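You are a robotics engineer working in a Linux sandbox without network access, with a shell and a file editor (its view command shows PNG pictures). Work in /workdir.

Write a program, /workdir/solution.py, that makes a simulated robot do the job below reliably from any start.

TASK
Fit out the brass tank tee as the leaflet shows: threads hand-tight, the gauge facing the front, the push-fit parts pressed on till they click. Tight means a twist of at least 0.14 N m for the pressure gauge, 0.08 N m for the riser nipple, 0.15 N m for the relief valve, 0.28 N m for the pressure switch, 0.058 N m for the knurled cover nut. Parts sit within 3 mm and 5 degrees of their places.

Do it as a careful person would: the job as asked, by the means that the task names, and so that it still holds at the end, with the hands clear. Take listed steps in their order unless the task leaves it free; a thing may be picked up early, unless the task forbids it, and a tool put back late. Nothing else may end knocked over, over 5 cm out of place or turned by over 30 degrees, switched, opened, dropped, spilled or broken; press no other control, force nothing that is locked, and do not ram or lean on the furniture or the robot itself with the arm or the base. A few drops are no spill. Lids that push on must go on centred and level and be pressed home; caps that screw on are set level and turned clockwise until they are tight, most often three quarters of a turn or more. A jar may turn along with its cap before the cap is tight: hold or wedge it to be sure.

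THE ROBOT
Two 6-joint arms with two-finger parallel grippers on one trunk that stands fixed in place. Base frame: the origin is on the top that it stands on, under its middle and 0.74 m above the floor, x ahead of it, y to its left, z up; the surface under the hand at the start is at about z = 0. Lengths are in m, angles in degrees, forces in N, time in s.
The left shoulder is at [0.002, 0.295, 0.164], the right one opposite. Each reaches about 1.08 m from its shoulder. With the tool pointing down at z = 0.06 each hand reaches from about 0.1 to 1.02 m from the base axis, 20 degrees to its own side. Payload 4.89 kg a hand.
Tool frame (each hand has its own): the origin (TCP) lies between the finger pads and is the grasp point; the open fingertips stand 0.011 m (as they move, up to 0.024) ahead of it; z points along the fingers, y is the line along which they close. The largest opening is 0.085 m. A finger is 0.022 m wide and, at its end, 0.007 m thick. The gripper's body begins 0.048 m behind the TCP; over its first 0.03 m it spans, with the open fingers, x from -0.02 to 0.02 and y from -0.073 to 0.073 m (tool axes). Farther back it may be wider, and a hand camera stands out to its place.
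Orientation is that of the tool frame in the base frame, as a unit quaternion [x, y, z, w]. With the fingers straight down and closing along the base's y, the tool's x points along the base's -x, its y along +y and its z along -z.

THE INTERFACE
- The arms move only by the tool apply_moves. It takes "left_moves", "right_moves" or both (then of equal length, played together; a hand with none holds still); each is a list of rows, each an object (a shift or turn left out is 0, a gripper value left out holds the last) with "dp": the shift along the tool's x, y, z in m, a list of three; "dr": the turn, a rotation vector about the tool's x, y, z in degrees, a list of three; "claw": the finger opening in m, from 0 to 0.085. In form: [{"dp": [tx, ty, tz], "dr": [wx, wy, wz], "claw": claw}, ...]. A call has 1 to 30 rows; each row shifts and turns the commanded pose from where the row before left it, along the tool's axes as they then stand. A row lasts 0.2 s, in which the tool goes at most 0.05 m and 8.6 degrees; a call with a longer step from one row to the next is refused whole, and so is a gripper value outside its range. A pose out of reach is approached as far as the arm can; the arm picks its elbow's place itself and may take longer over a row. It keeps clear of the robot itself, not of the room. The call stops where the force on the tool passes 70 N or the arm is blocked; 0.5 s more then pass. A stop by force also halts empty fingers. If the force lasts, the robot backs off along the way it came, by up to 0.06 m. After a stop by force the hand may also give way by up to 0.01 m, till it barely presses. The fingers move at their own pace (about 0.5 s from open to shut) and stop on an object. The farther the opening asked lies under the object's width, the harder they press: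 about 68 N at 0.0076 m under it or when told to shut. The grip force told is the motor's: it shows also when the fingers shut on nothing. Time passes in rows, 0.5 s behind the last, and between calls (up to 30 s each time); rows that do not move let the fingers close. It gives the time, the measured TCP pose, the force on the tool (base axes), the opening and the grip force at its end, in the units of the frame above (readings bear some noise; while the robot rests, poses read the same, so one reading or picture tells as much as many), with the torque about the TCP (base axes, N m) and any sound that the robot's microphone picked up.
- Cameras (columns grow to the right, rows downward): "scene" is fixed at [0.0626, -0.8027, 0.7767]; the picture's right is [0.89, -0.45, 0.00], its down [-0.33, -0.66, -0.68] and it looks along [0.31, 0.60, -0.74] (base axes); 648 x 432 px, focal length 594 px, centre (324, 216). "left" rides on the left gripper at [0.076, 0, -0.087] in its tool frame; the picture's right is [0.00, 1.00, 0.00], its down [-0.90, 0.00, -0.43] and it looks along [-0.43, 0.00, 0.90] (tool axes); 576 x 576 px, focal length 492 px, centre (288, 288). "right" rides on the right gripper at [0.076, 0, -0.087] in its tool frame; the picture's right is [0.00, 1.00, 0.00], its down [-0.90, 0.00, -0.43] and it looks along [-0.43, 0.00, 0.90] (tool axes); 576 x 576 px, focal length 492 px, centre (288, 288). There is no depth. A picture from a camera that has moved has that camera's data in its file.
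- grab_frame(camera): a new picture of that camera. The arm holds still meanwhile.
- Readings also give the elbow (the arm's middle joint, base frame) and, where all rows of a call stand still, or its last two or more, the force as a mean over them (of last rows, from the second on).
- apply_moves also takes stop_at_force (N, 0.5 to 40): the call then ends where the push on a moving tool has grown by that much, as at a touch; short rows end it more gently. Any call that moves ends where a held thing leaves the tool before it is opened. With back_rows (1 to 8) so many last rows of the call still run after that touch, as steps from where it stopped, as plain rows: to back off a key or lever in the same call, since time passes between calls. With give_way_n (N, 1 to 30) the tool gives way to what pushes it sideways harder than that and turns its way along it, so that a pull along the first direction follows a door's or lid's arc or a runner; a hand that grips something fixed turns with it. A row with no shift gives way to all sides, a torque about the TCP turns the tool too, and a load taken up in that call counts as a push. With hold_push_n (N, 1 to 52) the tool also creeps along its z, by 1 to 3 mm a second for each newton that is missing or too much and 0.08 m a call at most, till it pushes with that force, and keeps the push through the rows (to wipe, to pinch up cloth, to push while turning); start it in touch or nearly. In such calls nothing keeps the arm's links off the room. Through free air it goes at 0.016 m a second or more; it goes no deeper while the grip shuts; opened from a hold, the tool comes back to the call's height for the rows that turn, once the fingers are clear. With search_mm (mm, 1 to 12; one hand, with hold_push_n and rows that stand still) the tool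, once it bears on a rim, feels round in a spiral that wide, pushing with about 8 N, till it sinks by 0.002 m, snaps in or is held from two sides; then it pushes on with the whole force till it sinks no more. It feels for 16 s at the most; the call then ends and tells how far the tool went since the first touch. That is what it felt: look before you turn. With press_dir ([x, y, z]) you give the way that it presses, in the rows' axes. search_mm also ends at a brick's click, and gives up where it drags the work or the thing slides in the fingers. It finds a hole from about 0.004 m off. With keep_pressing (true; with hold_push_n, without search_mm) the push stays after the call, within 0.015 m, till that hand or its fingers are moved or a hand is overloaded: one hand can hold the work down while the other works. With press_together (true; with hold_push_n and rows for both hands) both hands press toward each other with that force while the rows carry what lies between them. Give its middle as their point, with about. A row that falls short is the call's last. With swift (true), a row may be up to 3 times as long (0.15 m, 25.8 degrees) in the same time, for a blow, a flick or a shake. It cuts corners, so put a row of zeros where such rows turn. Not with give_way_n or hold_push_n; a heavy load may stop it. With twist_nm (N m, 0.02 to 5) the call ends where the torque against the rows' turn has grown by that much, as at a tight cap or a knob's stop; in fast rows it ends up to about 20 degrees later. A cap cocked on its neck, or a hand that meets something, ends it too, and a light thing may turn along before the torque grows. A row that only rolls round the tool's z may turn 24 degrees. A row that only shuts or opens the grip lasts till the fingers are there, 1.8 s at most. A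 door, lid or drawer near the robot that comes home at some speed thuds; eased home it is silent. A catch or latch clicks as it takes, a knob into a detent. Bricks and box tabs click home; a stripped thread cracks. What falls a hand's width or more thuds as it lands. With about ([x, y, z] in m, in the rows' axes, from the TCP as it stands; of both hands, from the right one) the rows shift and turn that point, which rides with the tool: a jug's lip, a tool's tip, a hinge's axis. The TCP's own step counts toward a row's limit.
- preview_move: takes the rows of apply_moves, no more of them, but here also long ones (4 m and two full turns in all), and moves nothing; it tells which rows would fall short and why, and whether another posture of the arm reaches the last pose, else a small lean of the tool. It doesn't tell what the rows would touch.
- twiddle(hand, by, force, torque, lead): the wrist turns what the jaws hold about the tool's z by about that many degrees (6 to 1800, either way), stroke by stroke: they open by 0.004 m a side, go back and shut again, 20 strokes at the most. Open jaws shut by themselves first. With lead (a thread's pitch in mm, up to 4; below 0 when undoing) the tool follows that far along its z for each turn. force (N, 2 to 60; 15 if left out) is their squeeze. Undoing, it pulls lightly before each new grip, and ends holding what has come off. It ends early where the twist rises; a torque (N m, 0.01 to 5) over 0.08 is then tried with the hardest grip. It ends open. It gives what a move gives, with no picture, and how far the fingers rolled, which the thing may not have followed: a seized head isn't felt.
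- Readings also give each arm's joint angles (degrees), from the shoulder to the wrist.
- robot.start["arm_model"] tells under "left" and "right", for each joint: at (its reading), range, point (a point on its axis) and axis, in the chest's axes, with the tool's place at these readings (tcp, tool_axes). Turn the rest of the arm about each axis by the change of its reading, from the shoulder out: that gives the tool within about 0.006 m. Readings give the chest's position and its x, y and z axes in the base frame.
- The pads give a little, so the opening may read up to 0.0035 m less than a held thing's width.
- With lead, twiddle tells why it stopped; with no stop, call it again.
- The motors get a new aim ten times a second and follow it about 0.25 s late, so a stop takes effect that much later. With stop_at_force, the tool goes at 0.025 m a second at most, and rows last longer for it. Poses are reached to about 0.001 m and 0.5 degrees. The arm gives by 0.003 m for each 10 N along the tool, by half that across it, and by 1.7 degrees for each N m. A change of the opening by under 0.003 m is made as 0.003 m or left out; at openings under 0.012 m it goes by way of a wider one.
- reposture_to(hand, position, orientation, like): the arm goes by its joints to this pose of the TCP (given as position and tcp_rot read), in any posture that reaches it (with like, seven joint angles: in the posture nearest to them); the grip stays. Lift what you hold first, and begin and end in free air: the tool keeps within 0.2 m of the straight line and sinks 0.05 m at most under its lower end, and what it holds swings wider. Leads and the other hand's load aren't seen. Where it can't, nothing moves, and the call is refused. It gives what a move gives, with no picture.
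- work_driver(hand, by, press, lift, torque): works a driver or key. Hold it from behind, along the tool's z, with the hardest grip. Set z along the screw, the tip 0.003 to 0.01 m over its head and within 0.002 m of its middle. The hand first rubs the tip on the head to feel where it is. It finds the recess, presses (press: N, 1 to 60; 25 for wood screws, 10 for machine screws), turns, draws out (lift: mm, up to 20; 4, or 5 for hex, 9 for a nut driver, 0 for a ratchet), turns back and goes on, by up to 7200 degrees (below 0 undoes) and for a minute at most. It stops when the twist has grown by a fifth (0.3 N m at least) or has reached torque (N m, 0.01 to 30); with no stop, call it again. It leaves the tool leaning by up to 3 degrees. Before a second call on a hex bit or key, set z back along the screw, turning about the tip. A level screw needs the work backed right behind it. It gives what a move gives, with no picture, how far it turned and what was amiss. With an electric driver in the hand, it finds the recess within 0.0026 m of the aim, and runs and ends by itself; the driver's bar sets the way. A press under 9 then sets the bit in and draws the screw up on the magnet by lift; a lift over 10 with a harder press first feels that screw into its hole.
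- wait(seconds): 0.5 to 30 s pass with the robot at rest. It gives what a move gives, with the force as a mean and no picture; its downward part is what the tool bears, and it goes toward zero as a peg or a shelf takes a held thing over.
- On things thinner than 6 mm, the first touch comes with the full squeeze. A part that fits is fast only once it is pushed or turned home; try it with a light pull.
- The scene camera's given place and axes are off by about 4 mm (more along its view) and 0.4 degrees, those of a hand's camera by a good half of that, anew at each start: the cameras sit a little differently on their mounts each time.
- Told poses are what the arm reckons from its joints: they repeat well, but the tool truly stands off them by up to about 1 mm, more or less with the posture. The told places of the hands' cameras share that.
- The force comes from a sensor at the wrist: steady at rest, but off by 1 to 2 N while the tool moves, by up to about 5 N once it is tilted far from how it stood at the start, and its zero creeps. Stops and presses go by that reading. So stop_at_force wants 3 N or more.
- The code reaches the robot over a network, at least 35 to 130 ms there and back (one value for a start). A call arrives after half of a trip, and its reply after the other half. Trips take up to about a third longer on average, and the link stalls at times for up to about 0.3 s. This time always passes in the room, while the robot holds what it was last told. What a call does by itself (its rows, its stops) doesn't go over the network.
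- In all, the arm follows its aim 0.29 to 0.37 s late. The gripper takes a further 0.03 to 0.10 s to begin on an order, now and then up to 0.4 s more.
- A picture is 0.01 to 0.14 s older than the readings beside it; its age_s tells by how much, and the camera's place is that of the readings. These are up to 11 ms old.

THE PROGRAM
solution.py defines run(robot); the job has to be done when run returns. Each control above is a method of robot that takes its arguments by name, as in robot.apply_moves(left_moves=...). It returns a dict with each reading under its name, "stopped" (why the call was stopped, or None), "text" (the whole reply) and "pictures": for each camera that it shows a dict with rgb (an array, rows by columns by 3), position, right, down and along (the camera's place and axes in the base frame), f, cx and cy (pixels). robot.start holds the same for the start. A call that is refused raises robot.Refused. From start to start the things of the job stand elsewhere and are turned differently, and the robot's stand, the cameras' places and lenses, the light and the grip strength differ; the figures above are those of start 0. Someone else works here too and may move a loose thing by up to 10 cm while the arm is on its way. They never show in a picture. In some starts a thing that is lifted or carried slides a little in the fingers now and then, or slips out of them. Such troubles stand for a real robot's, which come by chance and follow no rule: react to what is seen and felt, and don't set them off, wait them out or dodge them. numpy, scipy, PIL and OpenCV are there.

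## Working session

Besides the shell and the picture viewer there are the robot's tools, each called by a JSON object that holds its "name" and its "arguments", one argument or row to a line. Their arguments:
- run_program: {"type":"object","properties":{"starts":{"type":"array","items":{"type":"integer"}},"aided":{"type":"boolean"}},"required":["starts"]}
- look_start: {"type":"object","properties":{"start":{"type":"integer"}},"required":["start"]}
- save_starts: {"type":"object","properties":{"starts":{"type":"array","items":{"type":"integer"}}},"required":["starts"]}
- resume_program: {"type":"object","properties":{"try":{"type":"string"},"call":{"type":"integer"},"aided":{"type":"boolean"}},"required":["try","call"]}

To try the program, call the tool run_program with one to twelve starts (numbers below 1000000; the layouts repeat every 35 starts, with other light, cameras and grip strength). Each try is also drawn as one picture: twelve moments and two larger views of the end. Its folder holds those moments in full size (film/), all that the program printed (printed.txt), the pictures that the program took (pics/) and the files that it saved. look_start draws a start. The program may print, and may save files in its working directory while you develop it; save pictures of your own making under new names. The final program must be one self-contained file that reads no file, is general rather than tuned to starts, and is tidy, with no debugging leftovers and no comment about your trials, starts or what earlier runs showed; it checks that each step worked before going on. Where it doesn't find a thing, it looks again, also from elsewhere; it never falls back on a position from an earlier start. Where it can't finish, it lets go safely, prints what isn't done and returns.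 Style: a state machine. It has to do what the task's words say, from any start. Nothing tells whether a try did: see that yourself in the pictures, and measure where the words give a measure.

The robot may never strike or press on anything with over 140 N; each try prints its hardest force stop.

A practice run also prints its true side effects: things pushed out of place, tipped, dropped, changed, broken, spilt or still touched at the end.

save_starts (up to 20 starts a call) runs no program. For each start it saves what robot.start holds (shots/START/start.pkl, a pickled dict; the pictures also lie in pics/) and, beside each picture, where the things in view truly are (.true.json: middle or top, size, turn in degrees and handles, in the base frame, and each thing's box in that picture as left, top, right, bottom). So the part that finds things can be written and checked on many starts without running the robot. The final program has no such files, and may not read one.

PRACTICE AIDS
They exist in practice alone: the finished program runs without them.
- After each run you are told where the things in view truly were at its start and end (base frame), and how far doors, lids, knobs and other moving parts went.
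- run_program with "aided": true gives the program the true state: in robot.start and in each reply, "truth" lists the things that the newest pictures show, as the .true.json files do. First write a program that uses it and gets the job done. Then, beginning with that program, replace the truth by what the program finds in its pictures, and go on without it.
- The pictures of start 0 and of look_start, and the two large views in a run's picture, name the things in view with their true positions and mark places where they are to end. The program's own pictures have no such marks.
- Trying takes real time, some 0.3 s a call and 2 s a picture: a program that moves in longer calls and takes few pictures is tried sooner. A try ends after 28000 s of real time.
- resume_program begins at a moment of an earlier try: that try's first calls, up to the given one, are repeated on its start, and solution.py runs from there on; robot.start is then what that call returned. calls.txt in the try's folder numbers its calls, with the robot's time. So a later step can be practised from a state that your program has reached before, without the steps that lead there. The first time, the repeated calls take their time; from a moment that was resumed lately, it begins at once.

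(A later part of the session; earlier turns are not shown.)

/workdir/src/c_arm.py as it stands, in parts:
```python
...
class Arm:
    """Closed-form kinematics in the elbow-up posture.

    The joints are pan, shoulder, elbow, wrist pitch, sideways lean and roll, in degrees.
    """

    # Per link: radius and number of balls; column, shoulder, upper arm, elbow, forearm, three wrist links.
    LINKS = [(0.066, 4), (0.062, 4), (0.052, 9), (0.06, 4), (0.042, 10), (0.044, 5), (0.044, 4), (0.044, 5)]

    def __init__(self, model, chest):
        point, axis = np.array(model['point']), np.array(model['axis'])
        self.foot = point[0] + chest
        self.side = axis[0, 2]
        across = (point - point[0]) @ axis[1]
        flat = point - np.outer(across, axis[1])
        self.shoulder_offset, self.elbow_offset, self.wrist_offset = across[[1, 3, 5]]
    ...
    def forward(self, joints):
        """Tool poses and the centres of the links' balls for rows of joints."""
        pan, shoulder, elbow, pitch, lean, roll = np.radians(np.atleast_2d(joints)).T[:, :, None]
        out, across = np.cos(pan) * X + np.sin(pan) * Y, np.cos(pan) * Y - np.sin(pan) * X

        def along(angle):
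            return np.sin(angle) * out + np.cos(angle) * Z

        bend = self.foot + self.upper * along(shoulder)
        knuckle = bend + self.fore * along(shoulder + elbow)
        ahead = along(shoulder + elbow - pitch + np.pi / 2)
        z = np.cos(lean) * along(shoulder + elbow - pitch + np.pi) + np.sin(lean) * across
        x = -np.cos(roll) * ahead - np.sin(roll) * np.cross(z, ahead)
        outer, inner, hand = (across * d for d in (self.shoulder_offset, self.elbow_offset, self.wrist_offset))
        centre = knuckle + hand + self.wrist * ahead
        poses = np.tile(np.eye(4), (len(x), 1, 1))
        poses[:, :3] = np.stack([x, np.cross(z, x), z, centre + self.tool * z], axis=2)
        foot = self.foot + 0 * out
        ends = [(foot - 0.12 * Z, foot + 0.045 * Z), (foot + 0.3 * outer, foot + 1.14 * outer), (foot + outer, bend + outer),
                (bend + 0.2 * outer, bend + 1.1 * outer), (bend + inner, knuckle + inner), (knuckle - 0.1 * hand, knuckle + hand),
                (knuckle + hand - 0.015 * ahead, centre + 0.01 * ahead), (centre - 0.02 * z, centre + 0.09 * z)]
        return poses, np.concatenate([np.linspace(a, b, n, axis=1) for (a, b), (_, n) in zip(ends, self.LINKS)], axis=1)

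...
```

```bash
cd /workdir; python - <<'E'
p='src/c_arm.py'; s=open(p).read()
s=s.replace("(0.062, 4), (0.052, 9)","(0.062, 4), (0.052, 8)")
s=s.replace("""(foot + 0.3 * outer, foot + 1.14 * outer), (foot + outer, bend + outer),
                (bend + 0.2""","""(foot + 0.3 * outer, foot + 1.14 * outer),
                ((7 * foot + bend) / 8 + outer, bend + outer), (bend + 0.2""")
s=s.replace("""(bend + inner, knuckle + inner), (knuckle - 0.1 * hand, knuckle + hand),
                (knuckle + hand - 0.015 * ahead, centre + 0.01 * ahead), (centre""","""(bend + inner, knuckle + inner),
                (knuckle - 0.1 * hand, knuckle + hand), (knuckle + hand - 0.015 * ahead, centre + 0.01 * ahead),
                (centre""")
open(p,'w').write(s)
E
cat > lg.sh <<'E'
#!/bin/bash
# lg.sh RUN FROM_PATTERN LINES
sed -n "/$2/,\$p" /workdir/runs/$1/log.txt | grep -v "^    see" | head -${3:-40} | sed -E "s/the force on the tool changed by as much ?/STOPF/; s/the torque grew by the amount asked; the ?/STOPT/; s/\{'stop_at_force': ([0-9]+)\}/f\1/; s/\{'twist_nm': ([0-9.]+)\}/t\1/; s/, /,/g; s/ +/ /g; s/up\[ ?-?0\. -?0\. 1\. ?\]//; s/the (left|right) tool went since the first touch//; s/'//g" | cut -c1-${4:-200}
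E
./lg.sh 024_start36 "^pick gauge" 22;  ./lg.sh 024_start36 "^pick nut" 6; echo; ./lg.sh 024_start108 "^pick gauge" 26; ./lg.sh 024_start72 "^pick gauge" 14
```

```text
pick gauge right t=177 real=267
 fit 29 L0.50 s0.63 [-0.2 0.1 0. ] [ 0. -0. -0.2] [266.5 239.4 29. ] y-0.1  true [0.266,0.24,0.067] y0 t0 z0.029
 fit 30 L0.43 s0.57 [-0.2 0.1 0. ] [-0. -0. -0.] [266.3 239.4 29. ] y-0.1  true [0.266,0.24,0.067] y0 t0 z0.029
carry gauge right t=198 real=282
 fit 31 L0.40 s0.54 [ 0.3 0.2 -0.4] [0. 0. 0.] [317.4 74.8 142.1] y-0.2  true [0.317,0.076,0.18] y0 t0 z0.142
 fit 31 L0.42 s0.57 [ 1.2 0.1 -0.8] [0. 0.8 0.1] [317.5 74. 142.5] y-0.3 up[ 0. -0.02 1. ] true [0.317,0.076,0.18] y0 t0 z0.142
insert gauge right t=200 real=286
 . r f4 p[0.3168,0.0749,0.1371] r-41.1 F[-1.0,-0.7,-1.7] M0.01 w0.0228 STOPF
 . r f10 p[0.3167,0.0752,0.1362] r-41.1 F[-0.5,-0.1,0.7] M0.0 w0.0228 STOPF
 . r t0.12 p[0.3168,0.0752,0.1362] r-51.1 F[-0.5,-0.1,0.1] M0.0 w0.0228 
 . r {hold_push_n: 8,search_mm: 4} p[0.3168,0.0737,0.1367] r-42.4 F[0.1,0.6,-0.6] M0.0 w0.0228 it sank and bears again,or is held from [: [-0.0001,-0.0015,0.0004]]
 . r f10 p[0.3168,0.0739,0.1366] r-42.4 F[-0.1,0.4,0.3] M-0.01 w0.0228 STOPF
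 . r t0.12 p[0.3165,0.0739,0.1367] r-52.3 F[0.3,0.5,0.5] M-0.01 w0.0228 
SETBACK insert it does not go in true [0.316,0.075,0.114] y1 t1 z0.076
recover gauge right t=222 real=307
lift gauge right t=222 real=307
 . r f4 p[0.2662,0.24,0.0895] r-28.3 F[0.2,0.7,-0.8] M0.02 w0.0228 STOPF
find gauge None t=238 real=322
choose_grip gauge None t=238 real=322
pick gauge right t=238 real=323
 fit 32 L0.50 s0.64 [0.4 0.4 0. ] [ 0. 0. -0.] [266.6 240.1 28.9] y-0.2  true [0.266,0.24,0.067] y0 t0 z0.029
 fit 33 L0.39 s0.53 [-0. -0.2 0. ] [-0. -0. -0.2] [266.6 239.9 28.9] y-0.4  true [0.266,0.24,0.067] y0 t0 z0.029
pick nut right t=724 real=807
 fit 52 L0.72 s0.83 [-0.5 0.1 -0. ] [0. 0. 0.] [ 438.1 -264.4 0. ] y-6.4  true [0.438,-0.264,0.008] y29 t0 z0.0
 fit 53 L0.70 s0.77 [-0.2 -0.4 0. ] [-0. -0. 15.6] [ 437.9 -264.8 0. ] y9.2  true [0.438,-0.264,0.008] y29 t0 z0.0
SETBACK pick it has moved true [0.438,-0.264,0.008] y29 t0 z0.0
recover nut right t=738 real=815
find nut None t=741 real=816

pick gauge right t=111 real=193
 fit 20 L0.43 s0.63 [ 0.7 -1.9 0. ] [-0. -0. -0.4] [215.8 190.3 29. ] y-0.4  true [0.216,0.19,0.067] y0 t0 z0.029
 fit 21 L0.38 s0.55 [0.3 0.1 0. ] [-0. -0. -0.] [216.1 190.3 29. ] y-0.5  true [0.216,0.19,0.067] y0 t0 z0.029
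carry gauge right t=135 real=215
 fit 22 L0.31 s0.53 [1. 0.2 0.3] [-0. -0. 0.] [266. 24.9 142.5] y-0.7  true [0.266,0.026,0.175] y0 t1 z0.137
 fit 22 L0.34 s0.55 [3.4 0.4 0.8] [-0.2 3.1 0.1] [265.8 22.5 142. ] y-0.8 up[-0.01 -0.05 1. ] true [0.266,0.026,0.175] y0 t1 z0.137
insert gauge right t=137 real=220
 . r f4 p[0.2662,0.0252,0.1428] r-40.6 F[2.2,-3.6,-5.4] M0.04 w0.0228 STOPF
 . r f10 p[0.2662,0.0263,0.1431] r-40.5 F[0.0,-0.5,1.0] M0.03 w0.0228 STOPF
 . r {hold_push_n: 8,search_mm: 4} p[0.2663,0.0272,0.1433] r-40.3 F[-2.3,-8.0,9.6] M0.0 w0.0228 [: [0.0003,0.0006,0.0002]]
 . r f10 p[0.2666,0.0273,0.1434] r-40.4 F[-2.0,-3.2,1.5] M0.03 w0.0228 STOPF
SETBACK insert it does not go in true [0.267,0.026,0.115] y0 t2 z0.076
recover gauge right t=162 real=247
lift gauge right t=162 real=247
 . r f4 p[0.2161,0.1914,0.0959] r-26.2 F[0.4,0.1,0.8] M0.03 w0.0228 STOPF
find gauge None t=177 real=261
choose_grip gauge None t=177 real=261
pick gauge right t=177 real=261
 fit 23 L0.44 s0.67 [-0.3 -0.7 0. ] [-0. 0. -0.4] [215.7 189.7 34.6] y-0.7  true [0.216,0.191,0.067] y0 t0 z0.029
 fit 24 L0.25 s0.46 [ 0.3 0.3 -0. ] [ 0. 0. -0.2] [216. 190. 34.6] y-0.9  true [0.216,0.191,0.067] y0 t0 z0.029
SETBACK pick the gauge is no longer where it was true [0.216,0.191,0.067] y0 t0 z0.029
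recover gauge right t=185 real=269
find gauge None t=188 real=271
 . r {} p[0.2217,-0.6283,0.2685] r100.0 F[0.5,-2.0,-0.9] M-0.03 w0.0488 the arm was blocked (upper arm on someth [stops so far: 1]
 . r {} p[0.2231,-0.6323,0.2643] r100.9 F[0.3,-0.2,0.8] M-0.02 w0.0488 the arm was blocked (upper arm on someth [stops so far: 2]
 . r {} p[0.2375,-0.6402,0.189] r92.8 F[-0.7,-0.7,1.5] M0.01 w0.0488 [stops so far: 2]
pick gauge right t=140 real=207
 fit 23 L0.51 s0.69 [ 3.6 -1. 0. ] [-0. 0. 0.2] [216.1 189.8 29. ] y0.1  true [0.216,0.19,0.067] y0 t0 z0.029
 fit 24 L0.39 s0.55 [0.6 0.2 0. ] [ 0. -0. -0.2] [216.7 190. 29. ] y-0.1  true [0.216,0.19,0.067] y0 t0 z0.029
carry gauge right t=164 real=228
 fit 25 L0.38 s0.57 [-0.5 0.1 0.4] [ 0. 0. -0.] [267.5 24.3 141.4] y-0.3  true [0.267,0.025,0.179] y0 t0 z0.141
 fit 25 L0.38 s0.56 [-0.3 0. 0.5] [ 0.1 0.4 -0. ] [267.6 24.1 141.3] y-0.3 up[ 0. -0.01 1. ] true [0.267,0.025,0.179] y0 t0 z0.141
insert gauge right t=166 real=232
 . r f4 p[0.2671,0.0242,0.1401] r-40.6 F[-0.4,-0.1,-1.0] M0.01 w0.0228 STOPF
 . r f10 p[0.2669,0.0243,0.1377] r-40.6 F[-0.1,0.4,0.4] M0.05 w0.0228 STOPF
 . r t0.12 p[0.2671,0.0242,0.1377] r-50.5 F[0.2,0.0,0.1] M0.05 w0.0228 
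 . r {hold_push_n: 8,search_mm: 4} p[0.2664,0.0224,0.1382] r-41.8 F[0.2,1.7,0.0] M0.02 w0.0228 it sank and bears again,or is held from [: [-0.0005,-0.0017,0.0005]]
 . r f10 p[0.2666,0.0226,0.1382] r-41.8 F[0.3,0.5,0.7] M0.02 w0.0228 STOPF
 . r t0.12 p[0.2665,0.0228,0.1381] r-51.9 F[0.0,0.6,-0.4] M0.01 w0.0228 
SETBACK insert it does not go in true [0.267,0.024,0.114] y1 t1 z0.076
```

```bash
cd /workdir; ls; wc -l src/*.py; cat src/a_geom.py src/b_parts.py src/c_arm.py
```

```text
__pycache__
dev
last.sh
lg.sh
mk.sh
pics
runs
shots
solution.py
src
start0
viz
  230 src/a_geom.py
   89 src/b_parts.py
   93 src/c_arm.py
  231 src/d_motion.py
  250 src/e_vision.py
   85 src/f_plan.py
  138 src/g_find.py
  268 src/h_job.py
 1384 total
from collections import Counter
from contextlib import suppress
from dataclasses import dataclass
from functools import cache, cached_property
from itertools import chain, islice, product

import cv2
import numpy as np
from scipy.spatial import ConvexHull
from scipy.spatial.transform import Rotation


# ---------------------------------------------------------------- poses and solids

X, Y, Z = np.eye(3)
DOWN = np.diag([-1.0, 1.0, -1.0, 1.0])
CUBE = np.array(list(product((-1, 1), repeat=3)))
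NEIGHBOURS = np.array(list(product((0, -1, 1), repeat=3)))
BEARINGS = np.array([(np.sqrt(1 - z * z) * np.cos(2.4 * k), np.sqrt(1 - z * z) * np.sin(2.4 * k), z) for k, z in enumerate(np.linspace(-1, 1, 200))])
RING = np.array([(np.cos(a), np.sin(a), end) for a in np.radians(range(0, 360, 15)) for end in (-1, 1)])


class Setback(Exception):
    """A step did not work; the state machine decides what to try next."""


def shift(x=0.0, y=0.0, z=0.0):
    pose = np.eye(4)
    pose[:3, 3] = x, y, z
    return pose


def turn(axis, degrees):
    pose = np.eye(4)
    pose[:3, :3] = cv2.Rodrigues(np.radians(degrees) * np.asarray(axis, float))[0]
    return pose


def inverse(pose):
    return np.linalg.inv(pose)


def apply(pose, points):
    return np.asarray(points) @ pose[:3, :3].T + pose[:3, 3]


def unit(vectors):
    return vectors / np.maximum(np.linalg.norm(vectors, axis=-1, keepdims=True), 1e-12)


def rotation_vector(pose):
    return Rotation.from_matrix(pose[:3, :3]).as_rotvec(degrees=True)


def nudge(step):
    """A shift by step[:3] and a turn by step[3:] degrees."""
    return shift(*step[:3]) @ turn(step[3:], 1)


def deviation(pose, other):
    """The step that takes one pose to the other, in the axes of the first."""
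    way = inverse(pose) @ other
    return np.r_[way[:3, 3], rotation_vector(way)]


def heading(pose):
    """Turn of a pose about the vertical, in degrees."""
    return np.degrees(np.arctan2(-pose[0, 1], pose[1, 1]))


def wrap(degrees, period=360.0):
    return (degrees + period / 2) % period - period / 2


def between(start, end, stride, sweep):
    """Poses along the straight way from start (left out) to end."""
    way, spin = end[:3, 3] - start[:3, 3], rotation_vector(inverse(start) @ end)
    count = max(1, int(np.ceil(max(np.linalg.norm(way) / stride, np.linalg.norm(spin) / sweep))))
    return np.array([shift(*way * k) @ start @ turn(spin, k) for k in np.arange(1, count + 1) / count])


@dataclass(frozen=True)
class Solid:
    """A box, or a cylinder about its own z. Only sharp solids give edges to fit."""
    colour: str
    round: bool
    pose: np.ndarray
    half: np.ndarray
    sharp: bool = True


def block(colour, xs, ys, zs, sharp=True):
    """A box from its spans in mm; a single number is a centred length."""
    spans = np.array([s if isinstance(s, tuple) else (-s / 2, s / 2) for s in (xs, ys, zs)]) / 1000
    return Solid(colour, False, shift(*spans.mean(1)), np.ptp(spans, axis=1) / 2, sharp)


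def drum(colour, width, span, axis='z', at=(0, 0, 0), sharp=True):
    """A cylinder from its diameter and its span along an axis, in mm."""
    lying = {'x': turn(Y, 90), 'y': turn(X, -90), 'z': np.eye(4)}[axis]
    pose = shift(*np.divide(at, 1000)) @ lying @ shift(z=sum(span) / 2000)
    return Solid(colour, True, pose, np.array([width, width, span[1] - span[0]]) / 2000, sharp)


class Shape:
    """Solids in one frame, with distance and line-of-sight queries.

    It is looked for by its colour. A sided shape is a round body with something at its side.
    """

    def __init__(self, solids, colour=None, sided=False):
        self.solids = list(solids)
        self.colour, self.sided = colour or self.solids[0].colour, sided
        self.inward = np.array([inverse(s.pose) for s in self.solids])
        self.half = np.array([s.half for s in self.solids])
        self.round = np.array([s.round for s in self.solids])
        self.plain = self.round.all() and np.allclose(self.inward[:, :2, 2:], 0)

    def placed(self, pose):
        return [Solid(s.colour, s.round, pose @ s.pose, s.half, s.sharp) for s in self.solids]

    def local(self, points):
        return points @ self.inward[:, :3, :3].transpose(0, 2, 1) + self.inward[:, None, :3, 3]

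    def distances(self, points):
        """Signed distance from every solid (rows) to every point (columns)."""
        local = np.abs(self.local(points))
        local[self.round, :, :2] = np.linalg.norm(local[self.round, :, :2], axis=2, keepdims=True) * [1, 0]
        beyond = local - self.half[:, None]
        return np.linalg.norm(np.maximum(beyond, 0), axis=2) + np.minimum(beyond.max(2), 0)

    def hits(self, eye, rays, shrink=0.0):
        """Where each ray enters each solid, in ray lengths; inf where it misses."""
        start = self.local(eye[None])
        way = rays @ self.inward[:, :3, :3].transpose(0, 2, 1) + 1e-12
        half = np.maximum(self.half - shrink, 1e-6)[:, None]
        enter, leave = (-np.sign(way) * half - start) / way, (np.sign(way) * half - start) / way
        start, way, radius = start[self.round, :, :2], way[self.round, :, :2], half[self.round, :, 0]
        a, b, c = (way ** 2).sum(2), (start * way).sum(2), (start ** 2).sum(2) - radius ** 2
        square = b * b - a * c
        root = np.where(square > 0, np.sqrt(np.abs(square)), -1.0)
        enter[self.round, :, 0], leave[self.round, :, 0] = (-b - root) / a, (-b + root) / a
        enter, leave = enter.max(2), leave.min(2)
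        return np.where((enter < leave) & (leave > 0), enter, np.inf)

    def in_sight(self, eye, points, shrink=0.0004):
        return self.hits(eye, points - eye, shrink).min(0) > 1

    def outline(self, eye, spacing):
        """Points and directions along the edges and silhouettes that are in sight from eye."""
        points, ways = [], []
        for solid, seen_from in zip(self.solids, self.local(eye[None])[:, 0]):
            if not solid.sharp:
                continue
            half = solid.half
            if solid.round:
                angle = np.linspace(0, 2 * np.pi, max(12, int(2 * np.pi * half[0] / spacing)), endpoint=False)
                rim = np.c_[np.cos(angle), np.sin(angle), 0 * angle]
                pieces = [(rim * half + end * half * Z, np.cross(Z, rim)) for end in (-1, 1)]
                spread = np.arccos(min(1.0, half[0] / max(np.hypot(*seen_from[:2]), 1e-9)))
                flanks = np.arctan2(seen_from[1], seen_from[0]) + np.array([-spread, spread])
                lines = [(np.cos(a) * X + np.sin(a) * Y, 2) for a in flanks]
            else:
                pieces = []
                lines = [(np.roll([0, a, b], k), k) for k in range(3) for a, b in product((-1, 1), repeat=2)]
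            for middle, k in lines:
                count = int(2 * half[k] / spacing)
                spots = (2 * np.arange(count)[:, None] + 1 - count) / max(count, 1) * np.eye(3)[k]
                pieces.append(((middle + spots) * half, np.tile(np.eye(3)[k], (count, 1))))
            points += [apply(solid.pose, p) for p, _ in pieces]
            ways += [w @ solid.pose[:3, :3].T for _, w in pieces]
        points, ways = np.concatenate(points), np.concatenate(ways)
        seen = self.in_sight(eye, points)
        return points[seen], ways[seen]

    @cache
    def skin(self, spacing):
        """Points all over the outer surface, with their normals and the index of their solid."""
        points, normals, owners = [], [], []
        for index, solid in enumerate(self.solids):
            ticks = [np.linspace(-1, 1, 2 * max(1, round(2 * h / spacing)) + 1)[1::2] for h in solid.half]
            for k, end in product(range(3), (-1.0, 1.0)):
                face = np.array(list(product(*ticks[:k], [end], *ticks[k + 1:])))
                normal = np.tile(end * np.eye(3)[k], (len(face), 1))
                if solid.round and k < 2:
                    normal = unit(face * [1, 1, 0])
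                    face = normal + face * Z
                keep = (np.hypot(*face[:, :2].T) < 1.001) | (not solid.round)
                points.append(apply(solid.pose, face[keep] * solid.half))
                normals.append(normal[keep] @ solid.pose[:3, :3].T)
                owners += [index] * keep.sum()
        points, normals = np.concatenate(points), np.concatenate(normals)
        outer = self.distances(points + 0.0002 * normals).min(0) > 0
        return points[outer], normals[outer], np.array(owners)[outer]

    @cached_property
    def middle(self):
        return self.skin(self.size / 20)[0].mean(0)

    @cached_property
    def size(self):
        return np.linalg.norm(np.ptp(self.corners, axis=0))

    @cached_property
    def corners(self):
        return np.concatenate([apply(s.pose, s.half * (RING if s.round else CUBE)) for s in self.solids])

    @cached_property
    def rests(self):
        """The poses in which it can stand or lie on a flat top at the origin, upright first."""
        planes = ConvexHull(self.corners).equations
        heights = -planes @ np.r_[self.middle, 1]
        feet = self.middle + heights[:, None] * planes[:, :3]
        steady = (feet @ planes[:, :3].T + planes[:, 3]).max(1) < 0.0002
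        rests = [np.eye(4)]
        for plane in planes[steady][np.argsort(heights[steady])]:
            up = -plane[:3]
            if all(abs(up[2] - rest[2, 2]) > 0.2 if self.plain else up @ rest[2, :3] < 0.9 for rest in rests):
                tip = turn(Y, -np.degrees(np.arccos(np.clip(up[2], -1, 1)))) @ turn(Z, -np.degrees(np.arctan2(up[1], up[0])))
                rests.append(shift(z=-plane[3]) @ tip)
        return rests

    @cached_property
    def looks(self):
        """For each colour: points of the surface, their normals, and how fully they show from each of the BEARINGS."""
        points, normals, owners = self.skin(self.size / 12)
        colours = np.array([solid.colour for solid in self.solids])[owners]
        eyes = self.middle + 4 * self.size * BEARINGS
        shown = np.maximum(BEARINGS @ normals.T, 0) * [self.in_sight(eye, points) for eye in eyes]
        return {str(c): (points[colours == c], normals[colours == c], shown[:, colours == c]) for c in np.unique(colours)}


# ---------------------------------------------------------------- what the kit looks like (mm)

def lathe(axis, at, start, *sections):
    """Drums end to end from start; each section is (colour, diameter, where it ends)."""
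    starts = [start] + [end for _, _, end in sections]
    return [drum(colour, width, (begin, end), axis, at) for begin, (colour, width, end) in zip(starts, sections)]


def screws(top, *places):
    return [drum('grey', 7.3, (top - 1, top + 0.5), at=(x, y, 0)) for x, y in places]


def port(y, bore, boss):
    return lathe('z', (0, y, 0), 55, ('brass', boss, 79.7), ('dark', bore, 79.8))


def clamp(y):
    return [drum('grey', 38.6, (y - 9.7, y + 9.7), 'y', (0, 0, 47.3)), block('grey', 64.5, (y - 9.7, y + 9.7), (46, 53.2))]


SHAPES = {
    'tee': Shape([
        block('wood', 90, 382, (0, 15.3)), *screws(15.3, *product((-30, 30), (-175.8, 175.8))),
        drum('brass', 32.6, (-170, 170), 'y', (0, 0, 49.8)), *clamp(82.9), *clamp(-85.9),
        drum('brass', 44, (160, 180), 'y', (0, 0, 49), sharp=False), drum('brass', 38, (-180, -160), 'y', (0, 0, 49), sharp=False),
        *port(125, 15.8, 23.6), *port(40, 15.8, 23.6), *port(-45, 23.4, 31.2), drum('brass', 29, (55, 77), at=(0, -125, 0), sharp=False),
        *lathe('z', (0, -125, 0), 77, ('copper', 22, 107), ('shade', 19.5, 107.1))], 'brass'),
    'left rack': Shape([block('wood', 250, 70, (0, 37.5)), *screws(37.5, (-116, 26), (116, -26))]),
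    'right rack': Shape([block('wood', 220, 90, (0, 37.5)), *screws(37.5, (-101, 36), (101, -36))]),
    'leaflet': Shape([
        *Shape([block('grey', (0, 1), 421, (0, 316))]).placed(shift(-0.0955) @ turn(Y, 29)),
        block('grey', (-20, 96), 400, (0, 130), sharp=False)]),
    'gauge': Shape([
        *lathe('x', (0, 0, 48.9), -16.1, ('dial', 49.5, -16), ('dark', 55, -9.2), ('grey', 53.7, 7.2), ('grey', 49.3, 11.5)),
        drum('brass', 15, (9, 23), sharp=False), drum('brass', 13, (0, 9))], 'grey'),
    'nipple': Shape(lathe('z', (0, 0, 0), 0, ('brass', 13.2, 101.3), ('shade', 8.1, 101.4))),
    'relief': Shape([
        drum('brass', 21, (0, 9)), drum('brass', 29, (9, 22.4), sharp=False),
        *lathe('z', (0, 0, 0), 22.4, ('brass', 26.6, 52.7), ('brass', 26.3, 73.6), ('red', 22.4, 75.5)),
        *lathe('x', (0, 0, 36.8), -21.4, ('shade', 16.5, -21.3), ('brass', 22.7, 0))], sided=True),
    'switch': Shape([
        block('grey', 56.5, 84, (17.3, 23.6)), block('dark', 44.5, 74.8, (23.6, 40.6)), block('grey', 29.6, 50, (40.6, 49.2)),
        drum('grey', 20, (0, 17.3)), *lathe('z', (0, 0, 0), 49.2, ('dark', 15.4, 69), ('grey', 16.8, 71), ('grey', 4.9, 87.5))]),
    'cover': Shape([block('grey', 56, 86, (0, 52)), drum('dark', 7, (51.6, 52.1))]),
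    'nut': Shape(lathe('z', (0, 0, 0), 0, ('brass', 15.5, 13.6), ('brass', 11.7, 16))),
    'valve': Shape([
        *lathe('z', (0, 0, 0), -0.1, ('shade', 24.5, 0), ('grey', 30.9, 5), ('brass', 34.8, 27.2), ('brass', 34.8, 54.8), ('brass', 34.8, 77),
               ('blue', 30.9, 82), ('shade', 24.5, 82.1)),
        drum('brass', 12, (-29.4, 0), 'x', (0, 0, 41)), block('red', (-33.5, -29.4), 45.5, (35.5, 46.5))], 'brass', sided=True),
    'pipe': Shape(lathe('z', (0, 0, 0), 0, ('blue', 21.9, 109.5), ('shade', 16.9, 109.6))),
    'cap': Shape(lathe('z', (0, 0, 0), 0, ('grey', 31.2, 4.5), ('brass', 34.6, 26.7), ('brass', 30.7, 29.4), ('brass', 27.8, 30.8)), 'brass'),
}
# For each rack: the colour that gives it away, and where the feet of its parts stand in it.
RACKS = {
    'left rack': ('red', {'gauge': shift(-0.08, 0, 0.029), 'nipple': shift(0, 0, 0.006), 'relief': shift(0.08, 0, 0.029)}),
    'right rack': ('blue', {'switch': shift(-0.0502, 0, 0.02), 'pipe': shift(0.0645, 0, 0.006)}),
}
BENCH = np.array([(-0.35, -0.68), (0.49, 0.68)])  # its corners, from the tee


@dataclass(frozen=True)
class Step:
    """How one part is held and fitted. Its frame stands at its foot, turned as it is to end."""
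    part: str
    title: str
    joint: str          # 'thread', 'push' or 'slip'
    base: str           # what it goes onto
    seat: tuple         # its foot when home, in the frame of the base
    width: float        # between the pads
    hold: float         # height of the TCP over its foot while it is fitted
    jaws: tuple         # headings of the tool in which it can be held; empty for a round part
    repeat: int         # the turn after which it looks the same; 0 for any
    twist: float = 0.0  # the torque to turn it to, well over the least that counts as tight
    pitch: float = 0.0  # how far its thread draws it down in a turn


STEPS = [
    Step('gauge', 'pressure gauge', 'thread', 'tee', (0, 0.125, 0.072), 0.0228, 0.061, (90, 270), 360, 0.28, 0.0014),
    Step('nipple', 'riser nipple', 'thread', 'tee', (0, 0.04, 0.072), 0.0133, 0.088, (), 0, 0.22, 0.0014),
    Step('relief', 'relief valve', 'thread', 'tee', (0, -0.045, 0.072), 0.0248, 0.079, (0, 60, 120, 180, 240, 300), 360, 0.3, 0.0018),
    Step('switch', 'pressure switch', 'thread', 'tee', (0, 0.04, 0.164), 0.046, 0.049, (90, 270), 180, 0.45, 0.0014),
    Step('cover', 'switch cover', 'slip', 'switch', (0, 0, 0.028), 0.056, 0.045, (90, 270), 180),
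    Step('nut', 'knurled cover nut', 'thread', 'switch', (0, 0, 0.082), 0.0153, 0.028, (), 0, 0.12, 0.0008),
    Step('valve', 'ball valve', 'push', 'tee', (0, -0.125, 0.083), 0.034, 0.076, (), 360),
    Step('pipe', 'blue pipe', 'push', 'valve', (0, 0, 0.057), 0.022, 0.098, (), 0),
    Step('cap', 'end cap', 'push', 'pipe', (0, 0, 0.085), 0.034, 0.027, (), 0),
]


# ---------------------------------------------------------------- the arms

CAMERA_MOUNT = np.array([[0, -0.9023, -0.4312, 0.076], [1, 0, 0, 0], [0, -0.4312, 0.9023, -0.087], [0, 0, 0, 1]])
JOINT_RANGE = np.array([[-165, -90, 8, -60, -75, -171], [165, 105, 152, 265, 75, 171]])


def fingertip(opening):
    """How far the fingertips stand ahead of the TCP."""
    return 0.024 - 0.013 * (opening / 0.085) ** 2.6


def gripper_balls(opening):
    """Balls (x, y, z, radius) that fill the gripper and its camera, in the tool frame."""
    tip, side = fingertip(opening), opening / 2
    finger = [(x, side + 0.0038, tip - z, 0.0042) for x in (-0.007, 0.007) for z in (0.004, 0.012)]
    finger += [(x, side + 0.007, tip - z, 0.0075) for x in (-0.005, 0.005) for z in (0.021, 0.033)]
    finger += [(0, side + 0.012, tip - 0.046, 0.014), (0, side / 2 + 0.034, -0.046, 0.016), (0, side / 2 + 0.034, -0.07, 0.02)]
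    body = [(0, 0, -0.074, 0.028), (0, 0, -0.1, 0.042), (0, 0, -0.135, 0.042), (0.05, 0, -0.12, 0.022), (0.082, 0, -0.103, 0.028)]
    return np.array(finger + [(x, -y, z, r) for x, y, z, r in finger] + body)


class Arm:
    """Closed-form kinematics in the elbow-up posture.

    The joints are pan, shoulder, elbow, wrist pitch, sideways lean and roll, in degrees.
    """

    # Per link: radius and number of balls; column, shoulder, upper arm, elbow, forearm, three wrist links.
    LINKS = [(0.066, 4), (0.062, 4), (0.052, 8), (0.06, 4), (0.042, 10), (0.044, 5), (0.044, 4), (0.044, 5)]

    def __init__(self, model, chest):
        point, axis = np.array(model['point']), np.array(model['axis'])
        self.foot = point[0] + chest
        self.side = axis[0, 2]
        across = (point - point[0]) @ axis[1]
        flat = point - np.outer(across, axis[1])
        self.shoulder_offset, self.elbow_offset, self.wrist_offset = across[[1, 3, 5]]
        self.upper, self.fore = np.linalg.norm(flat[3] - flat[1]), np.linalg.norm(flat[4] - flat[3])
        self.wrist = abs((point[6] - point[5]) @ axis[5])
        self.tool = abs((model['tcp'] - point[5]) @ axis[6])
        self.radii = np.concatenate([[radius] * count for radius, count in self.LINKS])
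        self.link = np.repeat(np.arange(len(self.LINKS)), [count for _, count in self.LINKS])

    def joints(self, reading):
        pan, shoulder, _, elbow, pitch, lean, roll = reading
        return np.array([self.side * pan, shoulder, elbow, pitch, self.side * (90 - lean), self.side * roll])

    def forward(self, joints):
        """Tool poses and the centres of the links' balls for rows of joints."""
        pan, shoulder, elbow, pitch, lean, roll = np.radians(np.atleast_2d(joints)).T[:, :, None]
        out, across = np.cos(pan) * X + np.sin(pan) * Y, np.cos(pan) * Y - np.sin(pan) * X

        def along(angle):
            return np.sin(angle) * out + np.cos(angle) * Z

        bend = self.foot + self.upper * along(shoulder)
        knuckle = bend + self.fore * along(shoulder + elbow)
        ahead = along(shoulder + elbow - pitch + np.pi / 2)
        z = np.cos(lean) * along(shoulder + elbow - pitch + np.pi) + np.sin(lean) * across
        x = -np.cos(roll) * ahead - np.sin(roll) * np.cross(z, ahead)
        outer, inner, hand = (across * d for d in (self.shoulder_offset, self.elbow_offset, self.wrist_offset))
        centre = knuckle + hand + self.wrist * ahead
        poses = np.tile(np.eye(4), (len(x), 1, 1))
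        poses[:, :3] = np.stack([x, np.cross(z, x), z, centre + self.tool * z], axis=2)
        foot = self.foot + 0 * out
        ends = [(foot - 0.12 * Z, foot + 0.045 * Z), (foot + 0.3 * outer, foot + 1.14 * outer),
                ((7 * foot + bend) / 8 + outer, bend + outer), (bend + 0.2 * outer, bend + 1.1 * outer), (bend + inner, knuckle + inner),
                (knuckle - 0.1 * hand, knuckle + hand), (knuckle + hand - 0.015 * ahead, centre + 0.01 * ahead),
                (centre - 0.02 * z, centre + 0.09 * z)]
        return poses, np.concatenate([np.linspace(a, b, n, axis=1) for (a, b), (_, n) in zip(ends, self.LINKS)], axis=1)

    def solve(self, poses):
        """Joints for each pose; NaN where it is out of reach."""
        poses = np.reshape(poses, (-1, 4, 4))
        x, z = poses[:, :3, 0], poses[:, :3, 2]
        centre = poses[:, :3, 3] - self.tool * z - self.foot
        with np.errstate(invalid='ignore'):
            pan = np.arctan2(centre[:, 1], centre[:, 0]) - np.arcsin(self.wrist_offset / np.hypot(*centre[:, :2].T))
            out, across = np.c_[np.cos(pan), np.sin(pan), 0 * pan], np.c_[-np.sin(pan), np.cos(pan), 0 * pan]
            ahead = unit(np.cross(z, across))
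            knuckle = centre - self.wrist * ahead
            reach, height = (knuckle * out).sum(1), knuckle[:, 2]
            elbow = np.arccos((reach ** 2 + height ** 2 - self.upper ** 2 - self.fore ** 2) / (2 * self.upper * self.fore))
        shoulder = np.arctan2(reach, height) - np.arctan2(self.fore * np.sin(elbow), self.upper + self.fore * np.cos(elbow))
        pitch = shoulder + elbow + np.arctan2(ahead[:, 2], (ahead * out).sum(1))
        lean = np.arcsin(np.clip((z * across).sum(1), -1, 1))
        roll = np.arctan2(-(x * np.cross(z, ahead)).sum(1), -(x * ahead).sum(1))
        joints = np.degrees(np.c_[pan, shoulder, elbow, pitch, lean, roll])
        joints[:, 0] = wrap(joints[:, 0])
        joints[~((joints >= JOINT_RANGE[0]) & (joints <= JOINT_RANGE[1])).all(1)] = np.nan
        return joints
```

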